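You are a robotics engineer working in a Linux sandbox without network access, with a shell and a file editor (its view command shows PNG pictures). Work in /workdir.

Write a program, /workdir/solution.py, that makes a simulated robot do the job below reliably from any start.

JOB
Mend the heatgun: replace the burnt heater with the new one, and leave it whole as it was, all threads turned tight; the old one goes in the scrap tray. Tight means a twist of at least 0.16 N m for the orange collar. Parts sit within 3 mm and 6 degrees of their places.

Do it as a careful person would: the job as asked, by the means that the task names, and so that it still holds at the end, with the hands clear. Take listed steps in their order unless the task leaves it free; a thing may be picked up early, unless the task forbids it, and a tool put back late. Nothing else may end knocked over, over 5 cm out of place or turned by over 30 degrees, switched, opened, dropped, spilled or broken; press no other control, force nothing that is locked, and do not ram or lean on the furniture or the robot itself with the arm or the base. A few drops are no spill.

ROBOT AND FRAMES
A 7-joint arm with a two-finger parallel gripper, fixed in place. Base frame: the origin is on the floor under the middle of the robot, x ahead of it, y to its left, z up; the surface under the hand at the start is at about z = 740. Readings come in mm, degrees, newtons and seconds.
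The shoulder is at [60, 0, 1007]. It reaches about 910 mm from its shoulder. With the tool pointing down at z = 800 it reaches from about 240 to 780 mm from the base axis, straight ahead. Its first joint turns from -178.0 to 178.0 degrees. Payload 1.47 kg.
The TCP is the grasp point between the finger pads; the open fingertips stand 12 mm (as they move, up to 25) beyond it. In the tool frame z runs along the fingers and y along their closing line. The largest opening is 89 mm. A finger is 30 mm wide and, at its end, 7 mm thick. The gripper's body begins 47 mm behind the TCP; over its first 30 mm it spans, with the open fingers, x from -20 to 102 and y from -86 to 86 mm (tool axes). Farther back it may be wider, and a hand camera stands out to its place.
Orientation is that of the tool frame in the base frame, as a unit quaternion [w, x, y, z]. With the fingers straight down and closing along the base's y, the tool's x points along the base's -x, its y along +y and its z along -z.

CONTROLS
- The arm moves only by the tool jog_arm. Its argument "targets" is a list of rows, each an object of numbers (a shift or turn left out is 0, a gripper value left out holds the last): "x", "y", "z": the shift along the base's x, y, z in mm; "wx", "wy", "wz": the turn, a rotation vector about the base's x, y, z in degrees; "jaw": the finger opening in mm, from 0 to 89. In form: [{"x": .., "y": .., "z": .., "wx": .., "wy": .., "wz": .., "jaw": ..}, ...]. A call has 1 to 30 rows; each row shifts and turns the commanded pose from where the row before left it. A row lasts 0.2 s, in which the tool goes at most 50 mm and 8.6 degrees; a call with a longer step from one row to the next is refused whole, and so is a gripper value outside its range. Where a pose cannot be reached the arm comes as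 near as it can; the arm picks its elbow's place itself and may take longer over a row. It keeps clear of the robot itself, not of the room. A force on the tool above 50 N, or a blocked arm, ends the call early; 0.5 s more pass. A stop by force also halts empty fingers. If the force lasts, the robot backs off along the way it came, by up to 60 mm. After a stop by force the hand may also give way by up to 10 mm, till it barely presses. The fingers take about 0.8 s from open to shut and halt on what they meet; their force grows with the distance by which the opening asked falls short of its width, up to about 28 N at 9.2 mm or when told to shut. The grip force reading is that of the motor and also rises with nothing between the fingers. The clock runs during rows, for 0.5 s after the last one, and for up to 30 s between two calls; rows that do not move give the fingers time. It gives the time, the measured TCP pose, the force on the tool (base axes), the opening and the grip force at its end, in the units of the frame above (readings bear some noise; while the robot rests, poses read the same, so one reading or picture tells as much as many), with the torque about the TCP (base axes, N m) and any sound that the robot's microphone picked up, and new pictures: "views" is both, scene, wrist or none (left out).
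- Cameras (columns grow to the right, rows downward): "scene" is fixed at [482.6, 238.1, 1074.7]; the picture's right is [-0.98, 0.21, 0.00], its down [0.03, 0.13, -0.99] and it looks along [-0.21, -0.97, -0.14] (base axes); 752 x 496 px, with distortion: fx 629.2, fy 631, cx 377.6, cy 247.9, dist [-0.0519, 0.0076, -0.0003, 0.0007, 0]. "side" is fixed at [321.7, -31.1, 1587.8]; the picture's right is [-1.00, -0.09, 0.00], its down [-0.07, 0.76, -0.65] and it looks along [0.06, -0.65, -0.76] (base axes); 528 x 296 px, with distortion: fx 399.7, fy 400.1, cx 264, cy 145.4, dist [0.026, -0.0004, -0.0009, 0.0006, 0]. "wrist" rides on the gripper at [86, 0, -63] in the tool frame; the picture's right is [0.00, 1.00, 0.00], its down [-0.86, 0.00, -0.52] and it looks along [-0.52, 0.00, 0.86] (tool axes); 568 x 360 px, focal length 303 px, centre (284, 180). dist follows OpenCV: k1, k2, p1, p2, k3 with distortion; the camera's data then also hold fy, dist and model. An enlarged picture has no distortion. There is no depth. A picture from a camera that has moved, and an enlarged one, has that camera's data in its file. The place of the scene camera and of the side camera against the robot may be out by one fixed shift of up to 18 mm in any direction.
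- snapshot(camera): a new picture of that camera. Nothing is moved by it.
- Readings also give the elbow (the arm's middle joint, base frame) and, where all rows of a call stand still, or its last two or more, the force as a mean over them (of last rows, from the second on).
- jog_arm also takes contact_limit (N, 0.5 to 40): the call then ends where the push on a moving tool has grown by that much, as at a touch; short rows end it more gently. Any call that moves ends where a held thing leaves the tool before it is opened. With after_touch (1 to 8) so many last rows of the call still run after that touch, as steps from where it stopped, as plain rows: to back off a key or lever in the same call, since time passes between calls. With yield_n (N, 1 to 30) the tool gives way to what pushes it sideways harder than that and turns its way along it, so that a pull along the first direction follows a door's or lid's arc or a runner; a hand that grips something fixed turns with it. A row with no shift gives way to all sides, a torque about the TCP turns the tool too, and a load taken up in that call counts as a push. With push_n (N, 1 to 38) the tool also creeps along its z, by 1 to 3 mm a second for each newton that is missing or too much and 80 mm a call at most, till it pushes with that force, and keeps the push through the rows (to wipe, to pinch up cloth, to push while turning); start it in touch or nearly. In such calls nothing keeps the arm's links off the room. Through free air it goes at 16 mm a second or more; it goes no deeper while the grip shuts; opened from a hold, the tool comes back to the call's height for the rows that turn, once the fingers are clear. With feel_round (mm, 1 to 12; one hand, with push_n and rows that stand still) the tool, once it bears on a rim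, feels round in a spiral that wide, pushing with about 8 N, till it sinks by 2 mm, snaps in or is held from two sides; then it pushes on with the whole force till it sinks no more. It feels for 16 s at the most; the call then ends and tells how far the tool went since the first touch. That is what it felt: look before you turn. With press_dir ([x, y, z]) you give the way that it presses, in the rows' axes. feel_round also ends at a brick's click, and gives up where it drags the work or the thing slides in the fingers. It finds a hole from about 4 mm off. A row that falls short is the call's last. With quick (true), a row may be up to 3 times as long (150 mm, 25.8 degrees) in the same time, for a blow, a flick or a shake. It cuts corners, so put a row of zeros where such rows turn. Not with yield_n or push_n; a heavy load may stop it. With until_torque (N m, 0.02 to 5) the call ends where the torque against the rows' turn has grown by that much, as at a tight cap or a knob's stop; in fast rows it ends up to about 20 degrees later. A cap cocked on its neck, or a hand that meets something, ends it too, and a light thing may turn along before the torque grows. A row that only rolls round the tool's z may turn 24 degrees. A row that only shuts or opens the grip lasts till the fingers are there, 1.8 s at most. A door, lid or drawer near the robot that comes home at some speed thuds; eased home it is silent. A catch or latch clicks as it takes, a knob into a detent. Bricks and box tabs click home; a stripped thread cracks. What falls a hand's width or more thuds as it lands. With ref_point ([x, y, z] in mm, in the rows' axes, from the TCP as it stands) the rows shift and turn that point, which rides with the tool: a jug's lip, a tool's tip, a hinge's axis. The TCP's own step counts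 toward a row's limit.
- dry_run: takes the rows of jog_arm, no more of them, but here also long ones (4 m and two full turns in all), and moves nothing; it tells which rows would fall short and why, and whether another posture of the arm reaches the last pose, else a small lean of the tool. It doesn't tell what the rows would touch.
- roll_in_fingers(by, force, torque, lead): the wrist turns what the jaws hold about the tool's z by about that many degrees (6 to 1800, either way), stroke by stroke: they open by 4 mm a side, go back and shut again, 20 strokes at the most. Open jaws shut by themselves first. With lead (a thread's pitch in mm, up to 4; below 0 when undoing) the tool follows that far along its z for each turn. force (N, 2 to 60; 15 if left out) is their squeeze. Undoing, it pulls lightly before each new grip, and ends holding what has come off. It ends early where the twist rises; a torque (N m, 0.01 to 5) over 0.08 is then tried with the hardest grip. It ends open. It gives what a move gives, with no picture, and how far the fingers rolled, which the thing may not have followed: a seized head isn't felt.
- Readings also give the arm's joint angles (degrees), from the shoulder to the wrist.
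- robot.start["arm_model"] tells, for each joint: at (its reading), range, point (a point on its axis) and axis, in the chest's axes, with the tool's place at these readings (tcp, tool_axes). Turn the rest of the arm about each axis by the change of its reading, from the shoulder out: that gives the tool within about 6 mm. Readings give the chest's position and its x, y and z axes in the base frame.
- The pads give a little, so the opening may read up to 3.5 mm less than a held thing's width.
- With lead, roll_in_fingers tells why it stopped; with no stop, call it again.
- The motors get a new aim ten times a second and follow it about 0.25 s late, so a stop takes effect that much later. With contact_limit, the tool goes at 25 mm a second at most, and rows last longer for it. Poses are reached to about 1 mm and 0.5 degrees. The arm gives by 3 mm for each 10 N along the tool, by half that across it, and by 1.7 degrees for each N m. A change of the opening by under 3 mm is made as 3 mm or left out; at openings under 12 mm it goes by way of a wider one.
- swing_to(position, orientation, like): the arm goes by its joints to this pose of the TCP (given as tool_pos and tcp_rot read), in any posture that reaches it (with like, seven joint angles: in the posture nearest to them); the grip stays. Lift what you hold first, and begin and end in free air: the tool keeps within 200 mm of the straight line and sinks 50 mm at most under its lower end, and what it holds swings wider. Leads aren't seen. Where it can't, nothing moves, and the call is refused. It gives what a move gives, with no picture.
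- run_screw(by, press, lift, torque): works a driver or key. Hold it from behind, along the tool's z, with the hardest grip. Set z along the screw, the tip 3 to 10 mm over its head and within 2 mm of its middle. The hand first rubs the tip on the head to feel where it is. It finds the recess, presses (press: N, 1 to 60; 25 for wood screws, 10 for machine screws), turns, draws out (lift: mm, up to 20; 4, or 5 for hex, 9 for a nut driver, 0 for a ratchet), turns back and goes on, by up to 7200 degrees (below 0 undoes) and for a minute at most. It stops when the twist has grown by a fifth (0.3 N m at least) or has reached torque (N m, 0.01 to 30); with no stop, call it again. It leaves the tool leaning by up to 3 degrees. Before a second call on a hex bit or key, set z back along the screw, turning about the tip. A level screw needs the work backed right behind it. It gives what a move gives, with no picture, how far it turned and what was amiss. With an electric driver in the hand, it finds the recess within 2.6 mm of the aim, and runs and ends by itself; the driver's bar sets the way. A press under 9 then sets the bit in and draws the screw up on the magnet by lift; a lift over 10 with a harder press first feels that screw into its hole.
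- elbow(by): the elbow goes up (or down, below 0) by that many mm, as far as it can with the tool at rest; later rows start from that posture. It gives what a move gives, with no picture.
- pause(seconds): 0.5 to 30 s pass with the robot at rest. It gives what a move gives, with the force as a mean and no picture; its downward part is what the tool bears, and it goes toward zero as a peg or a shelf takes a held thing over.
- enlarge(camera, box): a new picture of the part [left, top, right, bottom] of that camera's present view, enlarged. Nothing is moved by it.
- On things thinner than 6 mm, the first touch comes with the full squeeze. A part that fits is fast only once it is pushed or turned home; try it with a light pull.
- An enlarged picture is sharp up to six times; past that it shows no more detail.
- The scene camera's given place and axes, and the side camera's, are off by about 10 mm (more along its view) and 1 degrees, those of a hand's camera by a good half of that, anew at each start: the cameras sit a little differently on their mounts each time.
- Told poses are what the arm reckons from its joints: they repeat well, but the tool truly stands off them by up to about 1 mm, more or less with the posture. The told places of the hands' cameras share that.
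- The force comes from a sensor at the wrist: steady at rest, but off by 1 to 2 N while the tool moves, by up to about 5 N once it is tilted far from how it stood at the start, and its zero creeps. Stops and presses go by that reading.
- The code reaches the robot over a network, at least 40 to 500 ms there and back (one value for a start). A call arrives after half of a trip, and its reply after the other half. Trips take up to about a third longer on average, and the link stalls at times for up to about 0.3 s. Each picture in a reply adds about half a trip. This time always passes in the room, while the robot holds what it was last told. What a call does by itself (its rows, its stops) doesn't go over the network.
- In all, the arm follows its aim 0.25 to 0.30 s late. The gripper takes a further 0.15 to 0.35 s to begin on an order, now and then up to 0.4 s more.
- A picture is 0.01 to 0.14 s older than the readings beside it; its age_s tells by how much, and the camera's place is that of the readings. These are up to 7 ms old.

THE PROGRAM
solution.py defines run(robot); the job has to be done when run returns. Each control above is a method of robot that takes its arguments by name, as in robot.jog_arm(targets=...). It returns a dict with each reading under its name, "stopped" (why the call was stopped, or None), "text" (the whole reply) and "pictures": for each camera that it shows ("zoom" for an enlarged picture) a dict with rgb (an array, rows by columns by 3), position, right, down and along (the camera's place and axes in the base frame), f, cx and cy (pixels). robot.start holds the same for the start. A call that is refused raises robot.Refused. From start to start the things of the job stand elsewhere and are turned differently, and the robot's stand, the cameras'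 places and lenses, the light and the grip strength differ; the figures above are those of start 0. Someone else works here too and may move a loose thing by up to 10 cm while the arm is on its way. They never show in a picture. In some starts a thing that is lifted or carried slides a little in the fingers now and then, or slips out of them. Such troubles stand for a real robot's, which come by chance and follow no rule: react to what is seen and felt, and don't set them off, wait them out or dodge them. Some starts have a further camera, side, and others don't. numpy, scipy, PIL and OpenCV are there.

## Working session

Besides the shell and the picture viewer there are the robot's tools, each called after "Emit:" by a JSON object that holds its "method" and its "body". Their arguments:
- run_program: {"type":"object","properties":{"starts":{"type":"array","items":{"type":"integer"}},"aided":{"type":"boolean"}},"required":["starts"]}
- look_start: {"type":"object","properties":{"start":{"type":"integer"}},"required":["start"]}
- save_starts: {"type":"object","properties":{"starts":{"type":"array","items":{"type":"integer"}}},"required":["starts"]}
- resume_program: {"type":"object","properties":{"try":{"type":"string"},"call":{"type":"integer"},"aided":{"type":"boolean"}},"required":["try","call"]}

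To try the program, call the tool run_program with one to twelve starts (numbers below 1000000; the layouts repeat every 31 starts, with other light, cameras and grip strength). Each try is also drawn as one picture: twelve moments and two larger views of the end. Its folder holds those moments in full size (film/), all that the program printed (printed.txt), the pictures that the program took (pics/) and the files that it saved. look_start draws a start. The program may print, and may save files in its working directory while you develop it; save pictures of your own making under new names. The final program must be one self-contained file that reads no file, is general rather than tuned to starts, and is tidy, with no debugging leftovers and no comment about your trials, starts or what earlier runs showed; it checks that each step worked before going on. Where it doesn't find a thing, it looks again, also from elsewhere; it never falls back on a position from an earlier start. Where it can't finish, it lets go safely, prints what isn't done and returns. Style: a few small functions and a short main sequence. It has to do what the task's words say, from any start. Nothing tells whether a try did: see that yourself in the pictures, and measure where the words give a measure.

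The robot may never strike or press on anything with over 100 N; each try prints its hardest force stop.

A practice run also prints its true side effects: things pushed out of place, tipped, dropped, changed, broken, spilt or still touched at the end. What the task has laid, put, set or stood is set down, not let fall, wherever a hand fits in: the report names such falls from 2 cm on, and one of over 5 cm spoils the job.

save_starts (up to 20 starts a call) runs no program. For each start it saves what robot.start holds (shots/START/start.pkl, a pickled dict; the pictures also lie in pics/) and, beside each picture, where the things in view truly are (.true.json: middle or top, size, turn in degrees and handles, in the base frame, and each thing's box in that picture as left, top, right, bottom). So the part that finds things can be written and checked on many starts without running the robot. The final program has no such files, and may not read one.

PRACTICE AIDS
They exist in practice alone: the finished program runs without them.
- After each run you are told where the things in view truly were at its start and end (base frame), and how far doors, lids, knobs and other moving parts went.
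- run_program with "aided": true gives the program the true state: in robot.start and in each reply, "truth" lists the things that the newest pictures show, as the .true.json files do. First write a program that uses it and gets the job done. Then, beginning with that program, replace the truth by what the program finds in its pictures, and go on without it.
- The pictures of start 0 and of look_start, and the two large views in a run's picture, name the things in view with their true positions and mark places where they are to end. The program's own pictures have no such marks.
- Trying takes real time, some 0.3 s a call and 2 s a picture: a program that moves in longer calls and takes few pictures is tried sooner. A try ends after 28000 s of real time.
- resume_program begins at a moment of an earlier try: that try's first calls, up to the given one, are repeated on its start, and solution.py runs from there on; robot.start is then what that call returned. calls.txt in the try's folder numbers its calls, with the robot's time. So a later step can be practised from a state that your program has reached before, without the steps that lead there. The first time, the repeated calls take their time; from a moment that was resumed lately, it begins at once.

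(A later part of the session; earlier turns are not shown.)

```bash
cd /workdir && ls && cat mk.sh && wc -l src/*.py && cat src/a_arm.py
```

```text
__pycache__
dev.py
ed.py
ex
f.sh
kin.py
mk.sh
mkinj.py
mont.py
mounts.pkl
mv.py
off.py
pics
rp.py
runs
shots
show.sh
solution.py
src
src_v1
src_v2
start0
sum.sh
t1.py
t10.py
t11.py
t12.py
t13.py
t14.py
t15.py
t16.py
t17.py
t18.py
t19.py
t2.py
t3.py
t4.py
t5.py
t6.py
t7.py
t8.py
t9.py
v
cd /workdir; cat src/[a-e]_*.py $1 > solution.py; python3 -m py_compile solution.py
  191 src/a_arm.py
  210 src/b_see.py
  292 src/c_bench.py
  244 src/d_handle.py
  286 src/e_steps.py
 1223 total
"""Mend the heatgun: swap its burnt heater for the new one and screw it together again.

Lengths are in mm, angles in degrees, all in the base frame. A part is a solid of
revolution, and its pose is the middle of its foot and the direction of its axis.
"""
from collections import namedtuple

import cv2
import numpy as np
from scipy.optimize import least_squares, minimize
from scipy.spatial.transform import Rotation

UP = np.array([0.0, 0.0, 1.0])
FLAT = np.eye(3)[:2]
TABLE = 740.0
SOCKET = TABLE + 88     # face of the gun's socket
HIGH = TABLE + 275      # height at which the hand travels
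TOP, SIDE = 10, 68      # lean of the hand when it works from above and from the side
MAST = 108              # bearing beyond which the robot's own mast is in the arm's way
FIRM = 0.35             # N m: the twist that the collar is given, well over the 0.16 asked
TRAY_RIM = TABLE + 30
# the gun's plate, clamps and handle: from, to (along the handle), half width, height
GUN_BLOCKS = [(-52, 150, 45, 5), (-42, 0, 10, 32), (98, 122, 27, 32), (0, 150, 18, 68)]
CAMERA = np.array([86.0, 0.0, -63.0])
CAMERA_AXES = np.array([[0, 1, 0], [-0.856, 0, -0.517], [-0.517, 0, 0.856]]).T


class Trouble(Exception):
    """A step did not work out."""


# ---------------------------------------------------------------- geometry

def spin(vector):
    return Rotation.from_rotvec(vector, degrees=True).as_matrix()


def unit(vector):
    return vector / np.linalg.norm(vector)


def level(heading):
    return spin(heading * UP)[:, 0]


def heading_of(vector):
    return np.degrees(np.arctan2(vector[1], vector[0]))


def wrap(angle):
    return (angle + 180) % 360 - 180


def at(point, z):
    return np.array([point[0], point[1], z])


def aim(heading, lean=0.0):
    """Tool axes with the fingers leaning toward a heading and the camera on that side."""
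    return spin(heading * UP) @ spin([0, -lean, 0]) @ np.diag([1.0, -1.0, -1.0])


def facing(R):
    """The heading of the hand, as `aim` takes it."""
    return heading_of(R[:, 1]) + 90


def fingertip(opening):
    """How far the fingers end beyond the TCP; they swing on parallel links."""
    return np.sqrt(55 ** 2 - (opening / 2 - 9) ** 2) - 30


# ---------------------------------------------------------------- the arm

class Arm:
    """The robot's controls, with the commanded pose (p, R) kept track of."""

    def __init__(self, robot):
        self.robot = robot
        self.shoulder = np.add(robot.start["chest position"], robot.start["arm_model"]["point"][1])
        self.read(robot.start)
        self.p, self.R = self.tcp, self.axes

    def read(self, reply):
        w, x, y, z = reply["tcp_rot"]
        self.tcp, self.axes = np.array(reply["tool_pos"]), Rotation.from_quat([x, y, z, w]).as_matrix()
        self.force, self.torque = np.array(reply["wrist_force"]), np.array(reply["ft_torque"])
        self.width, self.stopped, self.heard = reply["grip_width"], reply["stopped"], reply.get("heard")
        if self.stopped:
            self.p, self.R = self.tcp, self.axes
            if "left the tool" in self.stopped:
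                raise Trouble("the part slipped out of the fingers")
        return not self.stopped

    def bearing(self, point):
        return heading_of(point - self.shoulder)

    def radius(self, point):
        return np.linalg.norm((point - self.shoulder)[:2])

    def polar(self, bearing, radius, z):
        return at(self.shoulder + radius * level(bearing), z)

    def reaches(self, p, R):
        """Whether the wrist can stand there, given the lengths of the links, clear of the mast."""
        wrist = p - 247 * R[:, 2]
        along = (wrist - self.shoulder) @ R[:, 2]
        across = np.linalg.norm(np.cross(wrist - self.shoulder, R[:, 2]))
        return np.hypot(along, across - 76) < 640 and self.radius(wrist) > 300 and self.bearing(wrist) < MAST

    def follow(self, poses, jaw=None, **guards):
        """Jog through the poses, one row each; False if the arm was stopped."""
        rows = []
        for p, R in poses:
            shift = np.round(p - self.p, 1)
            turn = np.round(Rotation.from_matrix(R @ self.R.T).as_rotvec(degrees=True), 1)
            self.p, self.R = self.p + shift, spin(turn) @ self.R
            rows.append(dict(zip(("x", "y", "z", "wx", "wy", "wz"), [*shift.tolist(), *turn.tolist()])))
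        if jaw is not None:
            rows[0]["jaw"] = float(jaw)
        return all(self.read(self.robot.jog_arm(targets=rows[i:i + 30], **guards))
                   for i in range(0, len(rows), 30))

    def move(self, p, R=None, step=25, **options):
        """Go straight to a pose; False if the arm was stopped."""
        turn = np.zeros(3) if R is None else Rotation.from_matrix(R @ self.R.T).as_rotvec(degrees=True)
        count = int(max(np.linalg.norm(p - self.p) / step, np.linalg.norm(turn) / 7)) + 1
        shares = np.arange(1, count + 1) / count
        return self.follow([(self.p + s * (p - self.p), spin(s * turn) @ self.R) for s in shares], **options)

    def go(self, p, R=None, **options):
        """Go straight to a pose through free air."""
        if not self.move(p, R, **options) or np.linalg.norm(self.tcp - p) > 8:
            self.p, self.R = self.tcp, self.axes
            raise Trouble("the arm did not get where it was sent")

    def settle(self, p):
        """Take out what the joints' friction leaves of the way to a point close by."""
        for _ in range(3):
            if np.linalg.norm(p - self.tcp) > 0.5:
                self.move(self.p + 0.8 * (p - self.tcp))

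    def jaw(self, opening):
        self.read(self.robot.jog_arm(targets=[{"jaw": float(opening)}, {}, {}]))
        return self.width

    def open(self, by=16):
        self.jaw(min(self.width + by, 89))

    def above(self, p, R):
        """The point at travelling height from which a pose is approached."""
        top = at(p, max(p[2], HIGH))
        while self.radius(top) > 500 and not self.reaches(top, R):
            top = top - 10 * level(self.bearing(top))
        return top

    def rise(self):
        """Back out of the work and up to travelling height."""
        if self.p[2] < HIGH - 5:
            lift = self.p + min(70, HIGH - self.p[2]) * unit(UP - self.R[:, 2] * (self.R[2, 2] > -0.97))
            self.go(lift, step=15)
            self.go(self.above(lift, self.R))

    def swing(self, p, R):
        """Go by the joints through free air, into the arm's plain elbow-up posture; False if there is no way."""
        x, y, z, w = Rotation.from_matrix(R).as_quat().tolist()
        base = self.bearing(p - 247 * R[:, 2])
        lean = np.degrees(np.arctan2(R[2, 0], -R[2, 2]))
        like = [base, 20, 0, 100, 0, 70 - 1.7 * lean, wrap(base - facing(R))]
        try:
            reply = self.robot.swing_to(position=p.tolist(), orientation=[w, x, y, z], like=[float(q) for q in like])
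        except self.robot.Refused:
            return False
        if not self.read(reply):
            raise Trouble("the arm was stopped on its way")
        self.p, self.R = p, R
        return True

    def cross(self, p, R):
        """Go far through free air; where that takes no single swing, the hand leans only once it is there."""
        if not self.swing(p, R):
            self.swing(p, aim(facing(R), 25))
            self.go(p, R)

    def travel(self, p, R, jaw=None):
        """Go to a pose by way of the travelling height; a hand that keeps its attitude goes straight."""
        plain = R[2, 2] < -0.97 and self.R[2, 2] < -0.97 and R[:, 1] @ self.R[:, 1] > 0.3
        if not plain or np.linalg.norm((p - self.p)[:2]) > 6:
            self.rise()
            (self.go if plain else self.cross)(self.above(p, R), R)
        self.go(p, R, jaw=jaw)
```

```bash
cd /workdir && cat src/b_see.py
```

```text
# ---------------------------------------------------------------- pictures and models

Pose = namedtuple("Pose", "foot axis")
# bands: (from, to, radius, colour) along the axis; the search goes by the colour of the first.
# seat: the height of its foot in the gun.
# grip, width, jaw: how far over its foot it is taken from above, its width there, and the opening asked.
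# lying: the height of its foot when it lies on its side, and by how much its axis then dips.
Part = namedtuple("Part", "name bands seat grip width jaw lying")
NEW = Part("new heater", [(0, 10, 8.5, "brass"), (10, 16, 15.2, "white"), (16, 61.5, 9.9, "coil"),
                          (61.5, 74.5, 3.7, "white")], SOCKET - 10, 48, 22, 0, (17, 6))
OLD = NEW._replace(name="burnt heater", bands=NEW.bands[:1] + [(*band[:3], "black") for band in NEW.bands[1:]])
SLEEVE = Part("sleeve", [(0, 50, 14.9, "brown"), (-0.1, 0, 12.2, "brown"), (50, 50.1, 12.2, "brown")],
              SOCKET + 6, 40, 30.5, 25, (15, 0))
SPACER = Part("spacer", [(0, 11, 15.2, "blue")], SOCKET + 56, 28.5, 31, 0, (15, 0))
STACK = Part("sleeve with the spacer", [(50, 61, 15.2, "blue"), SLEEVE.bands[0]], SLEEVE.seat, 43, 31, 25, None)
COLLAR = Part("collar", [(0, 17, 28.5, "orange")], SOCKET - 9, 25, 57, 0, None)
BARREL = Part("barrel with the collar", COLLAR.bands + [(17, 77, 18.8, "any"), (92, 100, 11, "any")],
              SOCKET, 60, 38, 0, (30.5, 9))
LIFTED = COLLAR._replace(bands=[(-11, 6, 28.5, "orange")])   # the collar as it hangs from the lifted barrel
LOOSE = (NEW, OLD, SLEEVE, SPACER, STACK, BARREL)

# hue, half its range and least saturation
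HUES = {"orange": (-33, 20, 0.45), "red": (0, 13, 0.4), "teal": (172, 18, 0.3), "blue": (130, 25, 0.14),
        "brass": (-75, 15, 0.75), "brown": (-66, 15, 0.45), "wood": (-65, 18, 0.2)}
RING = np.column_stack([f(np.radians(np.arange(0, 360, 10))) for f in (np.cos, np.sin)])


def logs(rgb):
    return np.log(cv2.GaussianBlur(rgb.astype(np.float32), (0, 0), 0.8) + 4)


def wood_colour(rgb):
    """The bench's colour, against which all other colours are judged."""
    light = logs(rgb)
    red, blue = light[..., 0] - light[..., 1], light[..., 2] - light[..., 1]
    wood = (red > 0) & (red < 0.45) & (blue < -0.2) & (blue > -0.8) & (light[..., 1] > 3.8)
    return np.median(light[wood], axis=0)


def ramp(value, width):
    return np.clip(0.5 + value / width, 0, 1)


def sample(image, pixels):
    return cv2.remap(image, pixels[None].astype(np.float32), None, cv2.INTER_LINEAR,
                     borderMode=cv2.BORDER_REPLICATE)[0]


class View:
    """One picture of the hand camera. `mount` is the shift and turn by which its told place is off."""

    def __init__(self, picture, wood, mount):
        self.picture, self.f, self.centre = picture, picture["f"], np.array([picture["cx"], picture["cy"]])
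        self.remount(mount)
        light = logs(picture["rgb"]) - wood
        red, blue = light[..., 0] - light[..., 1] + 0.15, light[..., 2] - light[..., 1] - 0.32
        self.hue, self.sat, self.light = np.degrees(np.arctan2(blue, red)), np.hypot(red, blue), light[..., 1]
        self.tone = np.dstack([red, blue, 0.4 * self.light])

    def remount(self, mount):
        told = np.column_stack([self.picture[name] for name in ("right", "down", "along")])
        self.eye, self.axes = self.picture["position"] + told @ mount[:3], told @ spin(mount[3:])

    def pixels(self, points):
        local = (points - self.eye) @ self.axes
        return self.centre + self.f * local[..., :2] / np.maximum(local[..., 2:], 1)

    def points(self, pixels, z):
        """Where the rays through these pixels meet the level z."""
        flat = (pixels - self.centre) / self.f
        rays = flat @ self.axes[:, :2].T + self.axes[:, 2]
        return self.eye + rays * (z - self.eye[2]) / np.minimum(rays[..., 2:], -0.05)

    def scale(self, point):
        return self.f / ((point - self.eye) @ self.axes[:, 2])

    def colour(self, name):
        """How much each pixel has this colour, from 0 to 1."""
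        if name == "any":
            return np.ones_like(self.light)
        if name == "black":
            return ramp(-0.65 - self.light - self.sat, 0.3)
        if name in ("white", "coil"):
            return ramp(0.85 + self.light, 0.3) * ramp(0.24 - self.sat, 0.12)
        hue, spread, least = HUES[name]
        lit = 1 if name == "brown" else ramp(1.7 + self.light, 0.3)
        return ramp(spread - abs(wrap(self.hue - hue)), 6) * ramp(self.sat - least, 0.1) * lit

    def blobs(self, name):
        """The largest patches of a colour, each as its pixels."""
        mask = cv2.morphologyEx((self.colour(name) > 0.5).astype(np.uint8), cv2.MORPH_OPEN, np.ones((3, 3)))
        labels = cv2.connectedComponents(mask)[1]
        return [np.argwhere(labels == label)[:, ::-1].astype(np.float32)
                for label in np.argsort(-np.bincount(labels.ravel())[1:])[:5] + 1]


def centre_of(blob):
    return np.array(cv2.minEnclosingCircle(blob)[0])


def rims(band, pose):
    """Points on the two rims of a band."""
    across = unit(np.cross(pose.axis, [0.48, 0.6, 0.64]))
    ring = band[2] * RING @ np.array([across, np.cross(pose.axis, across)])
    return np.vstack([pose.foot + height * pose.axis + ring for height in band[:2]])


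def outline(view, part, pose):
    """The visible edges of each band: its colour, the pixels, their outward normals and their spacing."""
    eye, sliver = (view.eye - pose.foot) @ pose.axis, 2 * view.scale(pose.foot)
    nearer, edges = [], []
    for band in sorted(part.bands, key=lambda band: max(band[0] - eye, eye - band[1])):
        hull = cv2.convexHull(view.pixels(rims(band, pose)).astype(np.float32))[:, 0]
        sides = np.roll(hull, -1, axis=0) - hull
        lengths = np.hypot(*sides.T) + 1e-6
        normals, ends = sides[:, ::-1] * [1, -1] / lengths[:, None], np.cumsum(lengths)
        along = np.interp(np.linspace(0.005, 0.995, 100) * ends[-1], np.r_[0, ends], np.arange(len(hull) + 1))
        side = along.astype(int)
        pixels = hull[side] + (along - side)[:, None] * sides[side]
        seen = np.ones(len(pixels), bool)
        for other_normals, offsets in nearer:
            seen &= (pixels @ other_normals.T - offsets).max(axis=1) > sliver
        nearer.append((normals, (normals * hull).sum(axis=1)))
        if seen.any():
            edges.append((band[3], pixels[seen], normals[side][seen], ends[-1] / 100))
    return edges


def matcher(view, part, point, reach):
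    """A function that scores a pose from 0 to 1: right colour inside, an edge within `reach` of the outline."""
    scale = view.scale(point)
    gap = max(1.0, reach * scale)
    tone = cv2.GaussianBlur(view.tone, (0, 0), gap / 2)
    colours = {band[3]: view.colour(band[3]) for band in part.bands}
    if "coil" in colours:
        colours["coil"] = cv2.dilate(colours["coil"], np.ones((int(scale) * 2 + 1,) * 2))
    colours = {name: cv2.GaussianBlur(image, (0, 0), gap / 2) for name, image in colours.items()}

    def score(pose):
        scores, extents = [], []
        for colour, pixels, normals, spacing in outline(view, part, pose):
            change = sample(tone, pixels - gap * normals) - sample(tone, pixels + gap * normals)
            change = np.linalg.norm(change, axis=1)
            inside = sample(colours[colour], pixels - (gap + 0.5 * scale) * normals)
            scores.append(np.mean(inside * change / (change + 0.2)))
            extents.append(spacing * len(pixels))
        shares = np.divide(extents, sum(extents))
        return min([shares @ scores, *2.5 * np.compress(shares > 0.3, scores)])   # no large band may be missing
    return score


def length(part):
    return max(band[1] for band in part.bands)


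def middle(part, pose):
    return pose.foot + length(part) / 2 * pose.axis


def fit(view, part, pose, shifts, turns=()):
    """Shift and turn a pose along the given directions till it matches the picture; gives it and its score."""
    pivot, free = middle(part, pose), np.eye(len(shifts) + len(turns))
    scores = {reach: matcher(view, part, pivot, reach) for reach in (2.5, 1.0, 0.4)}

    def moved(x):
        turn = spin(x[len(shifts):] @ np.reshape(turns, (-1, 3)))
        return Pose(pivot + x[:len(shifts)] @ np.array(shifts) + turn @ (pose.foot - pivot), turn @ pose.axis)

    def cost(x, reach):
        return (x @ x) * 2e-4 - scores[reach](moved(x))

    def refine(x, reach):
        simplex = x + 1.5 * reach * np.vstack([0 * x, free])
        return minimize(cost, x, args=(reach,), method="Nelder-Mead",
                        options=dict(initial_simplex=simplex, xatol=0.1 * reach, fatol=1e-3)).x

    grid = [a * free[0] + b * free[1] for a in range(-9, 10, 3) for b in range(-9, 10, 3)]
    starts = [0 * free[0], refine(min(grid, key=lambda x: cost(x, 2.5)), 2.5)]
    best = moved(refine(min((refine(x, 1.0) for x in starts), key=lambda x: cost(x, 1.0)), 0.4))
    return best, scores[1.0](best)


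def lying(part, centre, heading):
    """The pose of a part that lies on its side with its middle over a point."""
    height, dip = part.lying
    axis = spin(heading * UP) @ spin([0, dip, 0])[:, 0]
    return Pose(centre + height * UP - length(part) / 2 * at(axis, 0), axis)


def standing(pose):
    return pose.axis[2] > 0.7


def resting_pose(view, part, point):
    """The pose, standing or lying near a point of the bench, in which the part matches best, and its score."""
    rests = [Pose(TABLE * UP, UP)]
    if part.lying:
        rests += [lying(part, TABLE * UP, heading) for heading in range(0, 360, 10)]
    poses = []
    for blob in view.blobs(part.bands[0][3]):
        if np.linalg.norm(view.points(centre_of(blob), point[2]) - point) < 35:
            for foot, axis in rests:
                mark = foot + np.mean(part.bands[0][:2]) * axis
                poses.append(Pose(foot + view.points(centre_of(blob), mark[2]) - mark, axis))
    if not poses:
        return None, 0
    pose = max(poses, key=matcher(view, part, point, 3))
    return fit(view, part, pose, FLAT, [] if standing(pose) else [UP])
```

```bash
cd /workdir && cat src/c_bench.py
```

```text
# ---------------------------------------------------------------- the bench as it is known

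CELL, CELLS = 3.0, 400   # the map of the bench, centred on the gun
MATCH = 0.27             # least score of a part that counts as seen


class Job:
    """The arm, its camera, and what has been learnt about the bench."""

    def __init__(self, robot):
        self.robot, self.arm = robot, Arm(robot)
        self.lens = {key: robot.start["pictures"]["wrist"][key] for key in ("f", "cx", "cy")}
        self.wood, self.mount = None, np.zeros(6)
        self.gun = self.handle = self.tray = self.board = self.bare = None
        self.places = {}               # a part and its pose, by its name or as what is on the "gun"
        self.held = self.hold = None   # the part in the fingers, and its pose in the tool's axes
        self.lain = None               # the tool's axes against the heading of a part that was taken lying

    def look(self, point=None, reach=60):
        """The hand camera's whole view, or an enlarged one that reaches so far round a point."""
        if point is None:
            picture = self.robot.snapshot(camera="wrist")["pictures"]["wrist"]
        else:
            x, y, depth = CAMERA_AXES.T @ (self.arm.axes.T @ (point - self.arm.tcp) - CAMERA) - self.mount[:3]
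            centre, scale = np.array([self.lens["cx"], self.lens["cy"]]), self.lens["f"] / max(depth, 50)
            half = centre * np.clip(reach * scale / centre[1], 0.17, 1)
            pixel = np.clip(centre + scale * np.array([x, y]), half, 2 * centre - half)
            box = np.r_[pixel - half, pixel + half].astype(int).tolist()
            picture = self.robot.enlarge(camera="wrist", box=box)["pictures"]["zoom"]
        return View(picture, wood_colour(picture["rgb"]) if self.wood is None else self.wood, self.mount)

    def overlook(self, point, distance=400):
        """The whole view from high above a point of the bench."""
        arm = self.arm
        R = aim(min(arm.bearing(point), MAST - 5), np.clip(arm.radius(point) / 18 - 8, 14, 40))
        camera = at(point, TABLE) - distance * R @ CAMERA_AXES @ unit([0, -0.12, 1])
        p = camera - R @ CAMERA
        arm.travel(arm.polar(min(arm.bearing(p), MAST - 5), np.clip(arm.radius(p), 400, 740), max(p[2], HIGH)), R)
        return self.look()

    def lookouts(self, first):
        """Views of the place where a thing is expected, and then of the whole bench."""
        yield self.overlook(first)
        bearing = self.arm.bearing(self.gun)
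        for distance, radii in ((480, (620,)), (380, (760, 480))):
            for radius in radii:
                for turn in (0, -22, 22):
                    yield self.overlook(self.arm.polar(bearing + turn, radius, TABLE), distance)

    def note(self, part, pose):
        """Put a part on the map, in place of whatever was thought to be there."""
        self.places = {name: place for name, place in self.places.items()
                       if np.linalg.norm((middle(*place) - middle(part, pose))[:2]) > 15}
        self.places[part.name] = part, pose

    def cells(self, points):
        return (points[..., :2] - self.gun[:2]) @ spin(self.handle * UP)[:2, :2] / CELL + CELLS / 2

    def on_gun(self, along, across):
        """The point of the bench that lies so far along the gun's handle, and so far behind it."""
        offset = np.stack([along, across, 0 * along], axis=-1)
        return at(self.gun, TABLE) + offset @ spin(self.handle * UP).T

    def grid(self):
        steps = (np.arange(CELLS) - CELLS / 2) * CELL
        return self.on_gun(*np.meshgrid(steps, steps))

    def heights(self, without=None):
        """The height of all known things over the map of the bench."""
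        heights = TABLE + self.board

        def stamp(points, top):
            mask = np.zeros(heights.shape, np.uint8)
            cv2.fillConvexPoly(mask, cv2.convexHull(np.round(self.cells(points)).astype(np.int32)), 1)
            heights[mask > 0] = np.maximum(heights[mask > 0], top)

        for start, end, half, top in GUN_BLOCKS:
            stamp(self.on_gun(np.array([start, start, end, end]), np.array([-half, half, -half, half])), TABLE + top)
        stamp(self.gun[:2] + 30 * RING, SOCKET)
        if self.tray is not None:
            stamp(self.tray, TABLE + 4)
            for side in zip(self.tray, np.roll(self.tray, 1, axis=0)):
                stamp(np.array(side), TRAY_RIM)
        for part, pose in self.places.values():
            for band in part.bands * (part is not without):
                stamp(rims(band, pose), rims(band, pose)[:, 2].max())
        return heights


def find_gun(job):
    """Look along the bench for the orange collar; gives its middle."""
    arm = job.arm
    bearing = min(arm.bearing(arm.p), MAST - 8)
    arm.go(at(arm.p, HIGH + 135), jaw=89)
    arm.go(arm.polar(bearing, 450, HIGH + 135))
    for turn in (0, 30, -30, 60, -60):
        if bearing + turn < MAST:
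            arm.cross(arm.polar(bearing + turn, 500, HIGH + 215), aim(bearing + turn, 33))
            view = job.look()
            job.wood = wood_colour(view.picture["rgb"])
            for blob in view.blobs("orange")[:3]:
                point = view.points(centre_of(blob), SOCKET)
                pose, score = fit(job.look(point, 70), COLLAR, Pose(at(point, COLLAR.seat), UP), FLAT)
                if score > MATCH and arm.radius(point) < 760:
                    return at(pose.foot, SOCKET)
    raise Trouble("the gun was not found")


def seated(job, part):
    return Pose(at(job.gun, part.seat), UP)


def calibrate(job):
    """Sight the collar from all round; that tells both where the gun is and how the camera sits on the hand."""
    def misses(x):
        errors = [x[:3] / 20, x[3:6] / 2]
        for view, seen in sightings:
            view.remount(x[:6])
            error = (at(x[6:], centre[2]) - view.eye) @ view.axes - seen
            errors.append(error - 0.8 * unit(seen) * (error @ unit(seen)))   # distances are the least sure
        return np.concatenate(errors)

    arm, sightings = job.arm, []
    bearing, radius = arm.bearing(job.gun), arm.radius(job.gun)
    for short, height, turn, lean in ((60, 100, 0, 30), (110, 0, 95, TOP), (20, -50, 100, TOP), (-25, -50, 0, TOP),
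                                      (20, -50, -100, TOP), (110, 0, -95, TOP), (90, -30, 0, TOP), (150, 0, 0, 35)):
        arm.go(arm.polar(bearing, radius - short, HIGH + height), aim(bearing + turn, lean))
        centre = middle(COLLAR, seated(job, COLLAR))
        view = job.look(centre, 55)
        pose, score = fit(view, COLLAR, seated(job, COLLAR), [*view.axes.T[:2], 2 * unit(centre - view.eye)])
        if score > MATCH:
            sightings.append((view, (middle(COLLAR, pose) - view.eye) @ view.axes))
            x = least_squares(misses, np.r_[job.mount, job.gun[:2]], loss="soft_l1", f_scale=0.5).x
            job.mount, job.gun = x[:6], at(x[6:], SOCKET)
    if len(sightings) < 6 or np.percentile(abs(misses(x)), 80) > 1.2:
        job.mount = np.zeros(6)
        raise Trouble("the views of the collar do not agree")


def outermost(job):
    """The outermost part that is seen on the gun, if there is any, and its pose."""
    job.arm.travel(job.gun + 135 * UP, aim(job.arm.bearing(job.gun), TOP), jaw=70)
    view = job.look(job.gun + 30 * UP, 55)
    job.places.pop("gun", None)
    for rivals in ((COLLAR,), (STACK,), (SPACER,), (SLEEVE, OLD, NEW)):
        pose, score, part = max(((*fit(view, part, seated(job, part), FLAT), part) for part in rivals),
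                                key=lambda x: x[1])
        if score > MATCH and np.linalg.norm((pose.foot - job.gun)[:2]) < 7:
            job.places["gun"] = (BARREL, seated(job, BARREL)) if part is COLLAR else (part, pose)
            return job.places["gun"]
    return None, None


def seen_as(job, view, colours):
    """The cells of the map that show one of these colours."""
    mask = sum(view.colour(name) for name in colours)
    return cv2.remap(mask, view.pixels(job.grid()).astype(np.float32), None, cv2.INTER_LINEAR) > 0.5


def map_bench(job):
    """Map the gun's handle, the leaflet's board behind it, the bare bench and the tray."""
    outward = level(job.arm.bearing(job.gun))
    views = [job.overlook(job.gun + offset * outward, 520) for offset in (110, -170)]
    if job.handle is None:
        job.handle = handle_in(job, views[0])
        low = np.any([seen_as(job, view, ["wood", "red", "orange"]) for view in views], axis=0)
        low[:CELLS // 2 + int(50 / CELL)] = True
        board = 1 - cv2.medianBlur(low.astype(np.uint8), 3)
        board = cv2.morphologyEx(board, cv2.MORPH_CLOSE, np.ones((3, 3)))
        board = cv2.morphologyEx(board, cv2.MORPH_OPEN, cv2.getStructuringElement(cv2.MORPH_ELLIPSE, (17, 17)))
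        job.board = np.minimum(2.2 * CELL * np.cumsum(board, axis=0), 270)
    job.bare = np.any([seen_as(job, view, ["wood"]) for view in views], axis=0)
    for corners in map(tray_in, views):
        job.tray = job.tray if corners is None else corners


def handle_in(job, view):
    """The heading of the gun's teal handle."""
    teal = view.points(np.argwhere(view.colour("teal") > 0.5)[:, ::-1], TABLE + 55) - job.gun
    teal = teal[abs(np.hypot(*teal.T[:2]) - 85) < 35]
    if len(teal) < 100:
        raise Trouble("the gun's handle was not found")
    return heading_of(np.median(teal, axis=0))


def tray_in(view):
    """The corners of the scrap tray's rim, if the view shows all of it."""
    for blob in view.blobs("red")[:2]:
        box = cv2.minAreaRect(view.points(blob, TRAY_RIM - 3)[:, :2].astype(np.float32))
        if np.allclose(sorted(box[1]), (110, 150), atol=16):
            return cv2.boxPoints(box)
    return None


def find_tray(job):
    first = job.on_gun(np.array(250), np.array(0)) if job.tray is None else at(job.tray.mean(axis=0), TABLE)
    for view in job.lookouts(first):
        job.tray = tray_in(view)
        if job.tray is not None:
            return at(job.tray.mean(axis=0), TABLE + 4)
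    raise Trouble("the scrap tray was not found")


def candidates(job, view, colour):
    """The points of the bench that show a colour, but for those behind the gun's axis or the leaflet."""
    for pixel in map(centre_of, view.blobs(colour)):
        point = view.points(pixel, TABLE + 25)
        column, row = np.clip(job.cells(point).astype(int), 0, CELLS - 1)
        ray = np.array([view.points(pixel, z) for z in np.linspace(SOCKET, SOCKET + 70, 8)])
        if job.board[row, column] < 120 and np.linalg.norm((ray - job.gun)[:, :2], axis=1).min() > 20:
            yield point


def spot(job, part, view, expected):
    """The part's pose, if it rests on the bench within this view. Others of its colour go on the map as well."""
    colour = part.bands[0][3]
    alike = [other for other in LOOSE if other.bands[0][3] == colour]
    for point in sorted(candidates(job, view, colour), key=lambda point: np.linalg.norm(point - expected)):
        close = job.look(point, 90)
        pose, score, found = max(((*resting_pose(close, other, point), other) for other in alike), key=lambda x: x[1])
        if score > MATCH:
            if found in (SLEEVE, SPACER) and not standing(pose) and pose.axis @ (pose.foot - job.arm.shoulder) < 0:
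                pose = Pose(pose.foot + length(found) * pose.axis, -pose.axis)   # either end will do as its foot
            job.note(found, pose)
            if found is part:
                return pose
    return None


def find(job, part):
    """Look for a part where it was last, and then elsewhere."""
    known = job.places.pop(part.name, None)
    expected = middle(*known) if known else job.on_gun(np.array(150), np.array(20))
    for view in job.lookouts(expected):
        pose = spot(job, part, view, expected)
        if pose:
            return pose
    raise Trouble(f"the {part.name} was not found")


def free_spot(job, room, wish):
    """The bare, well reached point of the bench that is nearest to the wish and has this much room."""
    grid = job.grid()
    free = job.bare & (job.heights() < TABLE + 1)
    space = CELL * cv2.distanceTransform(cv2.medianBlur(free.astype(np.uint8), 3), cv2.DIST_L2, 3)
    x, y = (grid - job.arm.shoulder).transpose(2, 0, 1)[:2]
    reached = (abs(np.hypot(x, y) - 530) < 130) & (np.degrees(np.arctan2(y, x)) < MAST - 1)
    cost = np.linalg.norm(grid - at(wish, TABLE), axis=2) + 10 * np.maximum(room - space, 0) + 1e4 * ~reached
    row, column = np.unravel_index(cost.argmin(), cost.shape)
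    if space[row, column] < 45:
        raise Trouble("there is no free place on the bench")
    return grid[row, column]


def hand_points(opening):
    """Points that fill the hand, in the tool's axes."""
    inner, tip = opening / 2, fingertip(opening)
    blocks = [(-38, 38, 0, 50, -200, -77), (-58, -38, 0, 15, -130, -85), (64, 104, 0, 20, -85, -45),
              (-130, 50, 0, 70, -290, -215), (-20, 20, 0, inner + 42, -77, -47),
              (-15, 15, inner, inner + 7, tip - 22, tip), (-15, 15, inner, inner + 15, tip - 45, tip - 22),
              (-18, 18, inner, inner + 30, -47, tip - 45)]
    points = np.vstack([np.stack(np.meshgrid(*[np.linspace(a, b, int((b - a) / 9) + 2) for a, b in
                                               np.reshape(block, (3, 2))]), axis=-1).reshape(-1, 3)
                        for block in blocks])
    return np.vstack([points, points * [1, -1, 1]])


def approach(p, R):
    """The point from which the hand comes in to a pose near the bench."""
    return p + 70 * unit(UP - R[:, 2])


def choose(job, options, without=None):
    """The cheapest of the options (cost, p, R, opening, ...) that is in reach and clear of things, or None."""
    arm, heights = job.arm, job.heights(without)
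    maps = [cv2.dilate(heights, np.ones((size, size))) for size in (3, 9)]
    best, lowest = None, np.inf
    for option in sorted(options, key=lambda option: option[0]):
        cost, p, R, opening = option[:4]
        near = approach(p, R)
        if cost >= lowest:
            break
        if abs(wrap(facing(R) - arm.bearing(p))) < 160 and arm.reaches(p, R) and arm.reaches(near, R):
            path = np.vstack([np.linspace(p, near, 4), np.linspace(near, arm.above(near, R), 5)[1:]])
            points = (path[:, None] + hand_points(opening) @ R.T).reshape(-1, 3)
            column, row = np.clip(np.round(job.cells(points)).astype(int), 0, CELLS - 1).T
            clear, roomy = [(points[:, 2] - ground[row, column]).min() > 1 for ground in maps]
            if clear and cost + 3 * (not roomy) < lowest:
                best, lowest = option, cost + 3 * (not roomy)
    return best
```

```bash
cd /workdir && cat src/d_handle.py
```

```text
# ---------------------------------------------------------------- taking

def held_pose(job):
    return Pose(job.arm.tcp + job.arm.axes @ job.hold.foot, job.arm.axes @ job.hold.axis)


def set_hold(job, pose):
    arm = job.arm
    job.hold = Pose((pose.foot - arm.tcp) @ arm.axes, pose.axis @ arm.axes)


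def close_on(job, part, pose, width):
    """Shut the fingers on a part; they must stop at its width."""
    arm = job.arm
    if abs(arm.jaw(part.jaw) - width + 1) > 3.5:
        arm.jaw(min(width + 18, 89))
        raise Trouble(f"the fingers did not close on the {part.name}")
    job.held, job.lain = part, None if standing(pose) else spin(-heading_of(pose.axis) * UP) @ arm.axes
    job.places.pop(part.name, None)
    closing = arm.axes[:, 1]
    set_hold(job, Pose(pose.foot - closing * ((middle(part, pose) - arm.tcp) @ closing), pose.axis))


def at_gun(job):
    return np.linalg.norm((held_pose(job).foot - job.gun)[:2]) < 20


def let_go(job):
    """Open the fingers; a part that is not on the gun goes on the map."""
    if not at_gun(job):
        job.note(job.held, held_pose(job))
    job.held = None
    job.arm.open()


def check_hold(job):
    """See whether the part has slid along its axis in the fingers, and allow for that."""
    if job.arm.width < job.held.jaw + 2:
        raise Trouble(f"the {job.held.name} slipped out of the fingers")
    part, (foot, axis) = LIFTED if job.held is BARREL else job.held, held_pose(job)
    score = matcher(job.look(middle(job.held, Pose(foot, axis)), 55), part, job.arm.tcp, 1.5)
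    scores = [score(Pose(foot - slide * axis, axis)) for slide in range(36)]
    if np.argmax(scores) > 3 and max(scores) > max(1.12 * scores[0], 0.7 * MATCH):
        set_hold(job, Pose(foot - np.argmax(scores) * axis, axis))


def take_upright(job, part, foot):
    """Come down on a standing part and grip it."""
    arm = job.arm
    arm.go(at(foot, arm.p[2]), jaw=part.width + 18)
    if not arm.move(foot + part.grip * UP, step=5, contact_limit=6):
        raise Trouble(f"the fingers met the {part.name} too early")
    arm.settle(foot + part.grip * UP)
    close_on(job, part, Pose(foot, UP), part.width)


def look_again(job, part, pose):
    """The pose of a part on the bench as seen from close by."""
    pose, score = fit(job.look(middle(part, pose), 60), part, pose, FLAT, [] if standing(pose) else [UP])
    if score < 0.8 * MATCH:
        raise Trouble(f"the {part.name} is not where it was")
    return pose


def lying_grasp(job, part, pose, cost, turn, lean, raised):
    """The option of taking a lying part, turned so far from its axis, with the fingertips just clear of the bench."""
    heading = heading_of(pose.axis) + turn
    R, lengthwise = aim(heading, lean), 45 < abs(turn) < 135
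    width = length(part) if lengthwise else part.width
    pad = np.array([[x, 0, fingertip(width) - z] for x in range(-15, 16, 3) for z in range(0, 30, 2)]) @ R.T
    tips = pad[pad[:, 2] < pad[:, 2].min() + 12].mean(axis=0)
    centre = pose.foot + (0.5 if lengthwise else 0.57) * length(part) * pose.axis
    p = at(centre - tips, TABLE + 2.5 + raised - pad[:, 2].min())
    twist = abs(wrap(heading - job.arm.bearing(p)))
    return cost + raised / 2 + twist / 60, p, R, min(width + 18, 89), width, (cost, turn, lean, raised)


ANY_GRASP = [(lean / 20 + abs(skew) / 4 + 2 * (turn % 180 > 0), turn + skew, lean)
             for turn in (0, 90, 180, -90) for skew in (0, -7, 7, -14, 14)[:3 if turn % 180 else 5]
             for lean in range(0, 56, 5)]


def plan_grasp(job, part, pose, upending):
    """The best way to take a lying part, or None; upending, it must be the one that stands it up from the side."""
    grasps = [(0, 0, SIDE - 90 - part.lying[1])] if upending else ANY_GRASP
    return choose(job, [lying_grasp(job, part, pose, *grasp, raised) for grasp in grasps for raised in (0, 4.5)], part)


def pick_up_standing(job, part, pose):
    arm = job.arm
    plan = choose(job, [(abs(off) / 20, pose.foot + part.grip * UP, aim(arm.bearing(pose.foot) + off, TOP),
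                         part.width + 18) for off in range(-90, 91, 15)], part)
    if plan is None:
        raise Trouble(f"the {part.name} cannot be reached")
    arm.travel(pose.foot + max(length(part) + 45, 100) * UP, plan[2], jaw=70)
    take_upright(job, part, look_again(job, part, pose).foot)


def pick_up(job, part, pose, upending=False):
    """Take a part that stands or lies on the bench."""
    if standing(pose):
        return pick_up_standing(job, part, pose)
    arm, plan = job.arm, plan_grasp(job, part, pose, upending)
    if plan is None:
        raise Trouble(f"the {part.name} cannot be reached")
    arm.travel(approach(*plan[1:3]), plan[2], jaw=89)
    pose = look_again(job, part, pose)
    _, p, R, opening, width, (_, turn, _, _) = lying_grasp(job, part, pose, *plan[-1])
    arm.go(approach(p, R), R, jaw=opening)
    if not arm.move(p, step=4, contact_limit=5) and arm.tcp[2] > p[2] + 4:
        raise Trouble(f"the fingers met the {part.name} too early")
    axis = spin((turn - 90 * round(turn / 90)) * UP) @ pose.axis   # the closing fingers square it
    close_on(job, part, Pose(middle(part, pose) - length(part) / 2 * axis, axis), width)


def fetch(job, part):
    """Get a part from the bench into a grip that holds it foot down; a lying one is laid out anew if need be."""
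    arm = job.arm
    for _ in range(3):
        pose = find(job, part)
        if standing(pose) or plan_grasp(job, part, pose, True):
            return pick_up(job, part, pose, True)
        pick_up(job, part, pose)
        spots = [free_spot(job, 85, arm.polar(arm.bearing(job.gun) + turn, 440, TABLE)) for turn in (0, -20, 20)]
        ways = [way for centre in spots for way in ways_down(job, centre, 60) if plan_grasp(job, part, way[1], True)]
        set_down(job, bring(job, ways, 45))
    raise Trouble(f"the {part.name} could not be turned upright")


# ---------------------------------------------------------------- placing

def tool_for(job, target, R):
    """The tool's pose, turned as little from R as may be, that brings the held part to the target pose."""
    axis = R @ job.hold.axis
    turn = np.cross(axis, target.axis)
    R = spin(np.degrees(np.arctan2(np.linalg.norm(turn), axis @ target.axis)) * unit(turn + 1e-9)) @ R
    return target.foot - R @ job.hold.foot, R


def bring(job, ways, clearance):
    """Carry the held part to above its pose in the best of the ways (cost, pose, R); gives that pose."""
    arm = job.arm
    best = choose(job, [(cost, *tool_for(job, pose, R), arm.width + 16, pose) for cost, pose, R in ways])
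    if best is None:
        raise Trouble(f"there is no way to place the {job.held.name}")
    _, p, R, _, target = best
    arm.travel(approach(p + clearance * UP, R), R)
    check_hold(job)
    arm.go(target.foot + clearance * UP - R @ job.hold.foot, step=15)
    return target


def lower(job, z, limit, beyond=30):
    """Lower the held part till it touches, at the height z or so far beyond; gives how far above z it stopped."""
    arm = job.arm
    end = arm.tcp[2] + z - held_pose(job).foot[2]
    if arm.p[2] < end + 12 or arm.move(at(arm.p, end + 10), step=5, contact_limit=limit):
        arm.move(at(arm.p, end - beyond), step=2, contact_limit=limit)
    return arm.tcp[2] - end


def ways_down(job, centre, spread=180):
    """The ways (cost, pose, R) to put the held part down on a point. A heater held upright is laid over."""
    part, ways = job.held, []
    for off in range(-spread, spread + 1, 15):
        cost, heading = abs(off) / 30, job.arm.bearing(centre) + off
        if job.lain is not None:
            ways.append((cost, lying(part, centre, heading), spin(heading * UP) @ job.lain))
        elif part in (OLD, NEW):
            for lean in (60, 50, 40, 30):
                foot = centre + 33 * level(heading) + 8.5 * np.sin(np.radians(lean)) * UP
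                ways.append((cost - lean / 8, Pose(foot, -aim(heading, lean)[:, 2]), aim(heading, TOP + lean)))
        else:
            ways.append((cost, Pose(centre, UP), aim(heading, TOP)))
    return ways


def set_down(job, target):
    """Lower the held part to its target on the bench, and let go once it bears."""
    if lower(job, target.foot[2], 3) > (7 if target.axis[2] > 0.99 else 15):
        raise Trouble(f"something is in the way of the {job.held.name}")
    let_go(job)


def set_aside(job):
    """Put the held part on a free place of the bench."""
    arm, ways = job.arm, []
    for rank, (turn, radius) in enumerate(((18, 560), (0, 440), (-20, 440), (20, 440))):
        centre = free_spot(job, 80, arm.polar(arm.bearing(job.gun) + turn, radius, TABLE))
        ways += [(cost + 4 * rank, pose, R) for cost, pose, R in ways_down(job, centre)]
    set_down(job, bring(job, ways, 45))


def over_gun(job, foot, clearance):
    """Carry the held part to above a point of the gun, foot down."""
    lean, bearing = TOP if job.lain is None else SIDE, job.arm.bearing(foot)
    job.places.pop("gun", None)
    bring(job, [(abs(off), Pose(foot, UP), aim(bearing + off, lean)) for off in range(-45, 46, 15)], clearance)


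SEARCH = [(0, 0), (-1.2, 0), (1.2, 0), (0, 1.2), (0, -1.2), (-2.4, 0), (2.4, 0), (1.5, 1.5), (-1.5, -1.5),
          (1.5, -1.5), (-1.5, 1.5), (0, 2.4), (0, -2.4), (-3.6, 0), (3.6, 0), (0, 3.6), (0, -3.6)]


def feel_down(job, foot, limit, slack, beyond):
    """Lower the held part till its foot is at a point; where it is stopped short, try a little to each side."""
    arm = job.arm
    frame = spin(arm.bearing(foot) * UP)[:, :2]
    for number, offset in enumerate(SEARCH):
        if number % 6 == 3:
            check_hold(job)
        arm.settle(at(foot + frame @ offset - arm.axes @ job.hold.foot, arm.tcp[2]))
        if lower(job, foot[2], limit, beyond) < slack:
            return
        arm.move(arm.p + 3 * UP)
    raise Trouble(f"the {job.held.name} does not go down")


def press(job, force):
    """Push down, giving way sideways, till the push is that hard or something snaps home."""
    arm = job.arm
    rest, bottom = arm.force, arm.tcp[2] - 14
    for _ in range(30):
        push = arm.force - rest
        if push[2] > force or arm.tcp[2] < bottom or not arm.move(arm.p + at(0.3 * push, -2)):
            break
        if "snap" in str(arm.heard):
            break
    arm.move(arm.tcp, step=4)


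def holds_fast(job):
    """Pull lightly on what the fingers hold till it either resists or follows, and come back."""
    arm = job.arm
    start, height, rest = arm.p, arm.tcp[2], arm.force[2]
    for pull in (3.5, 6, 8.5, 11):
        arm.move(start + pull * UP, step=2)
        follows = arm.tcp[2] > height + 2
        if follows or rest - arm.force[2] > 3:
            break
    arm.move(start, step=2)
    return not follows
```

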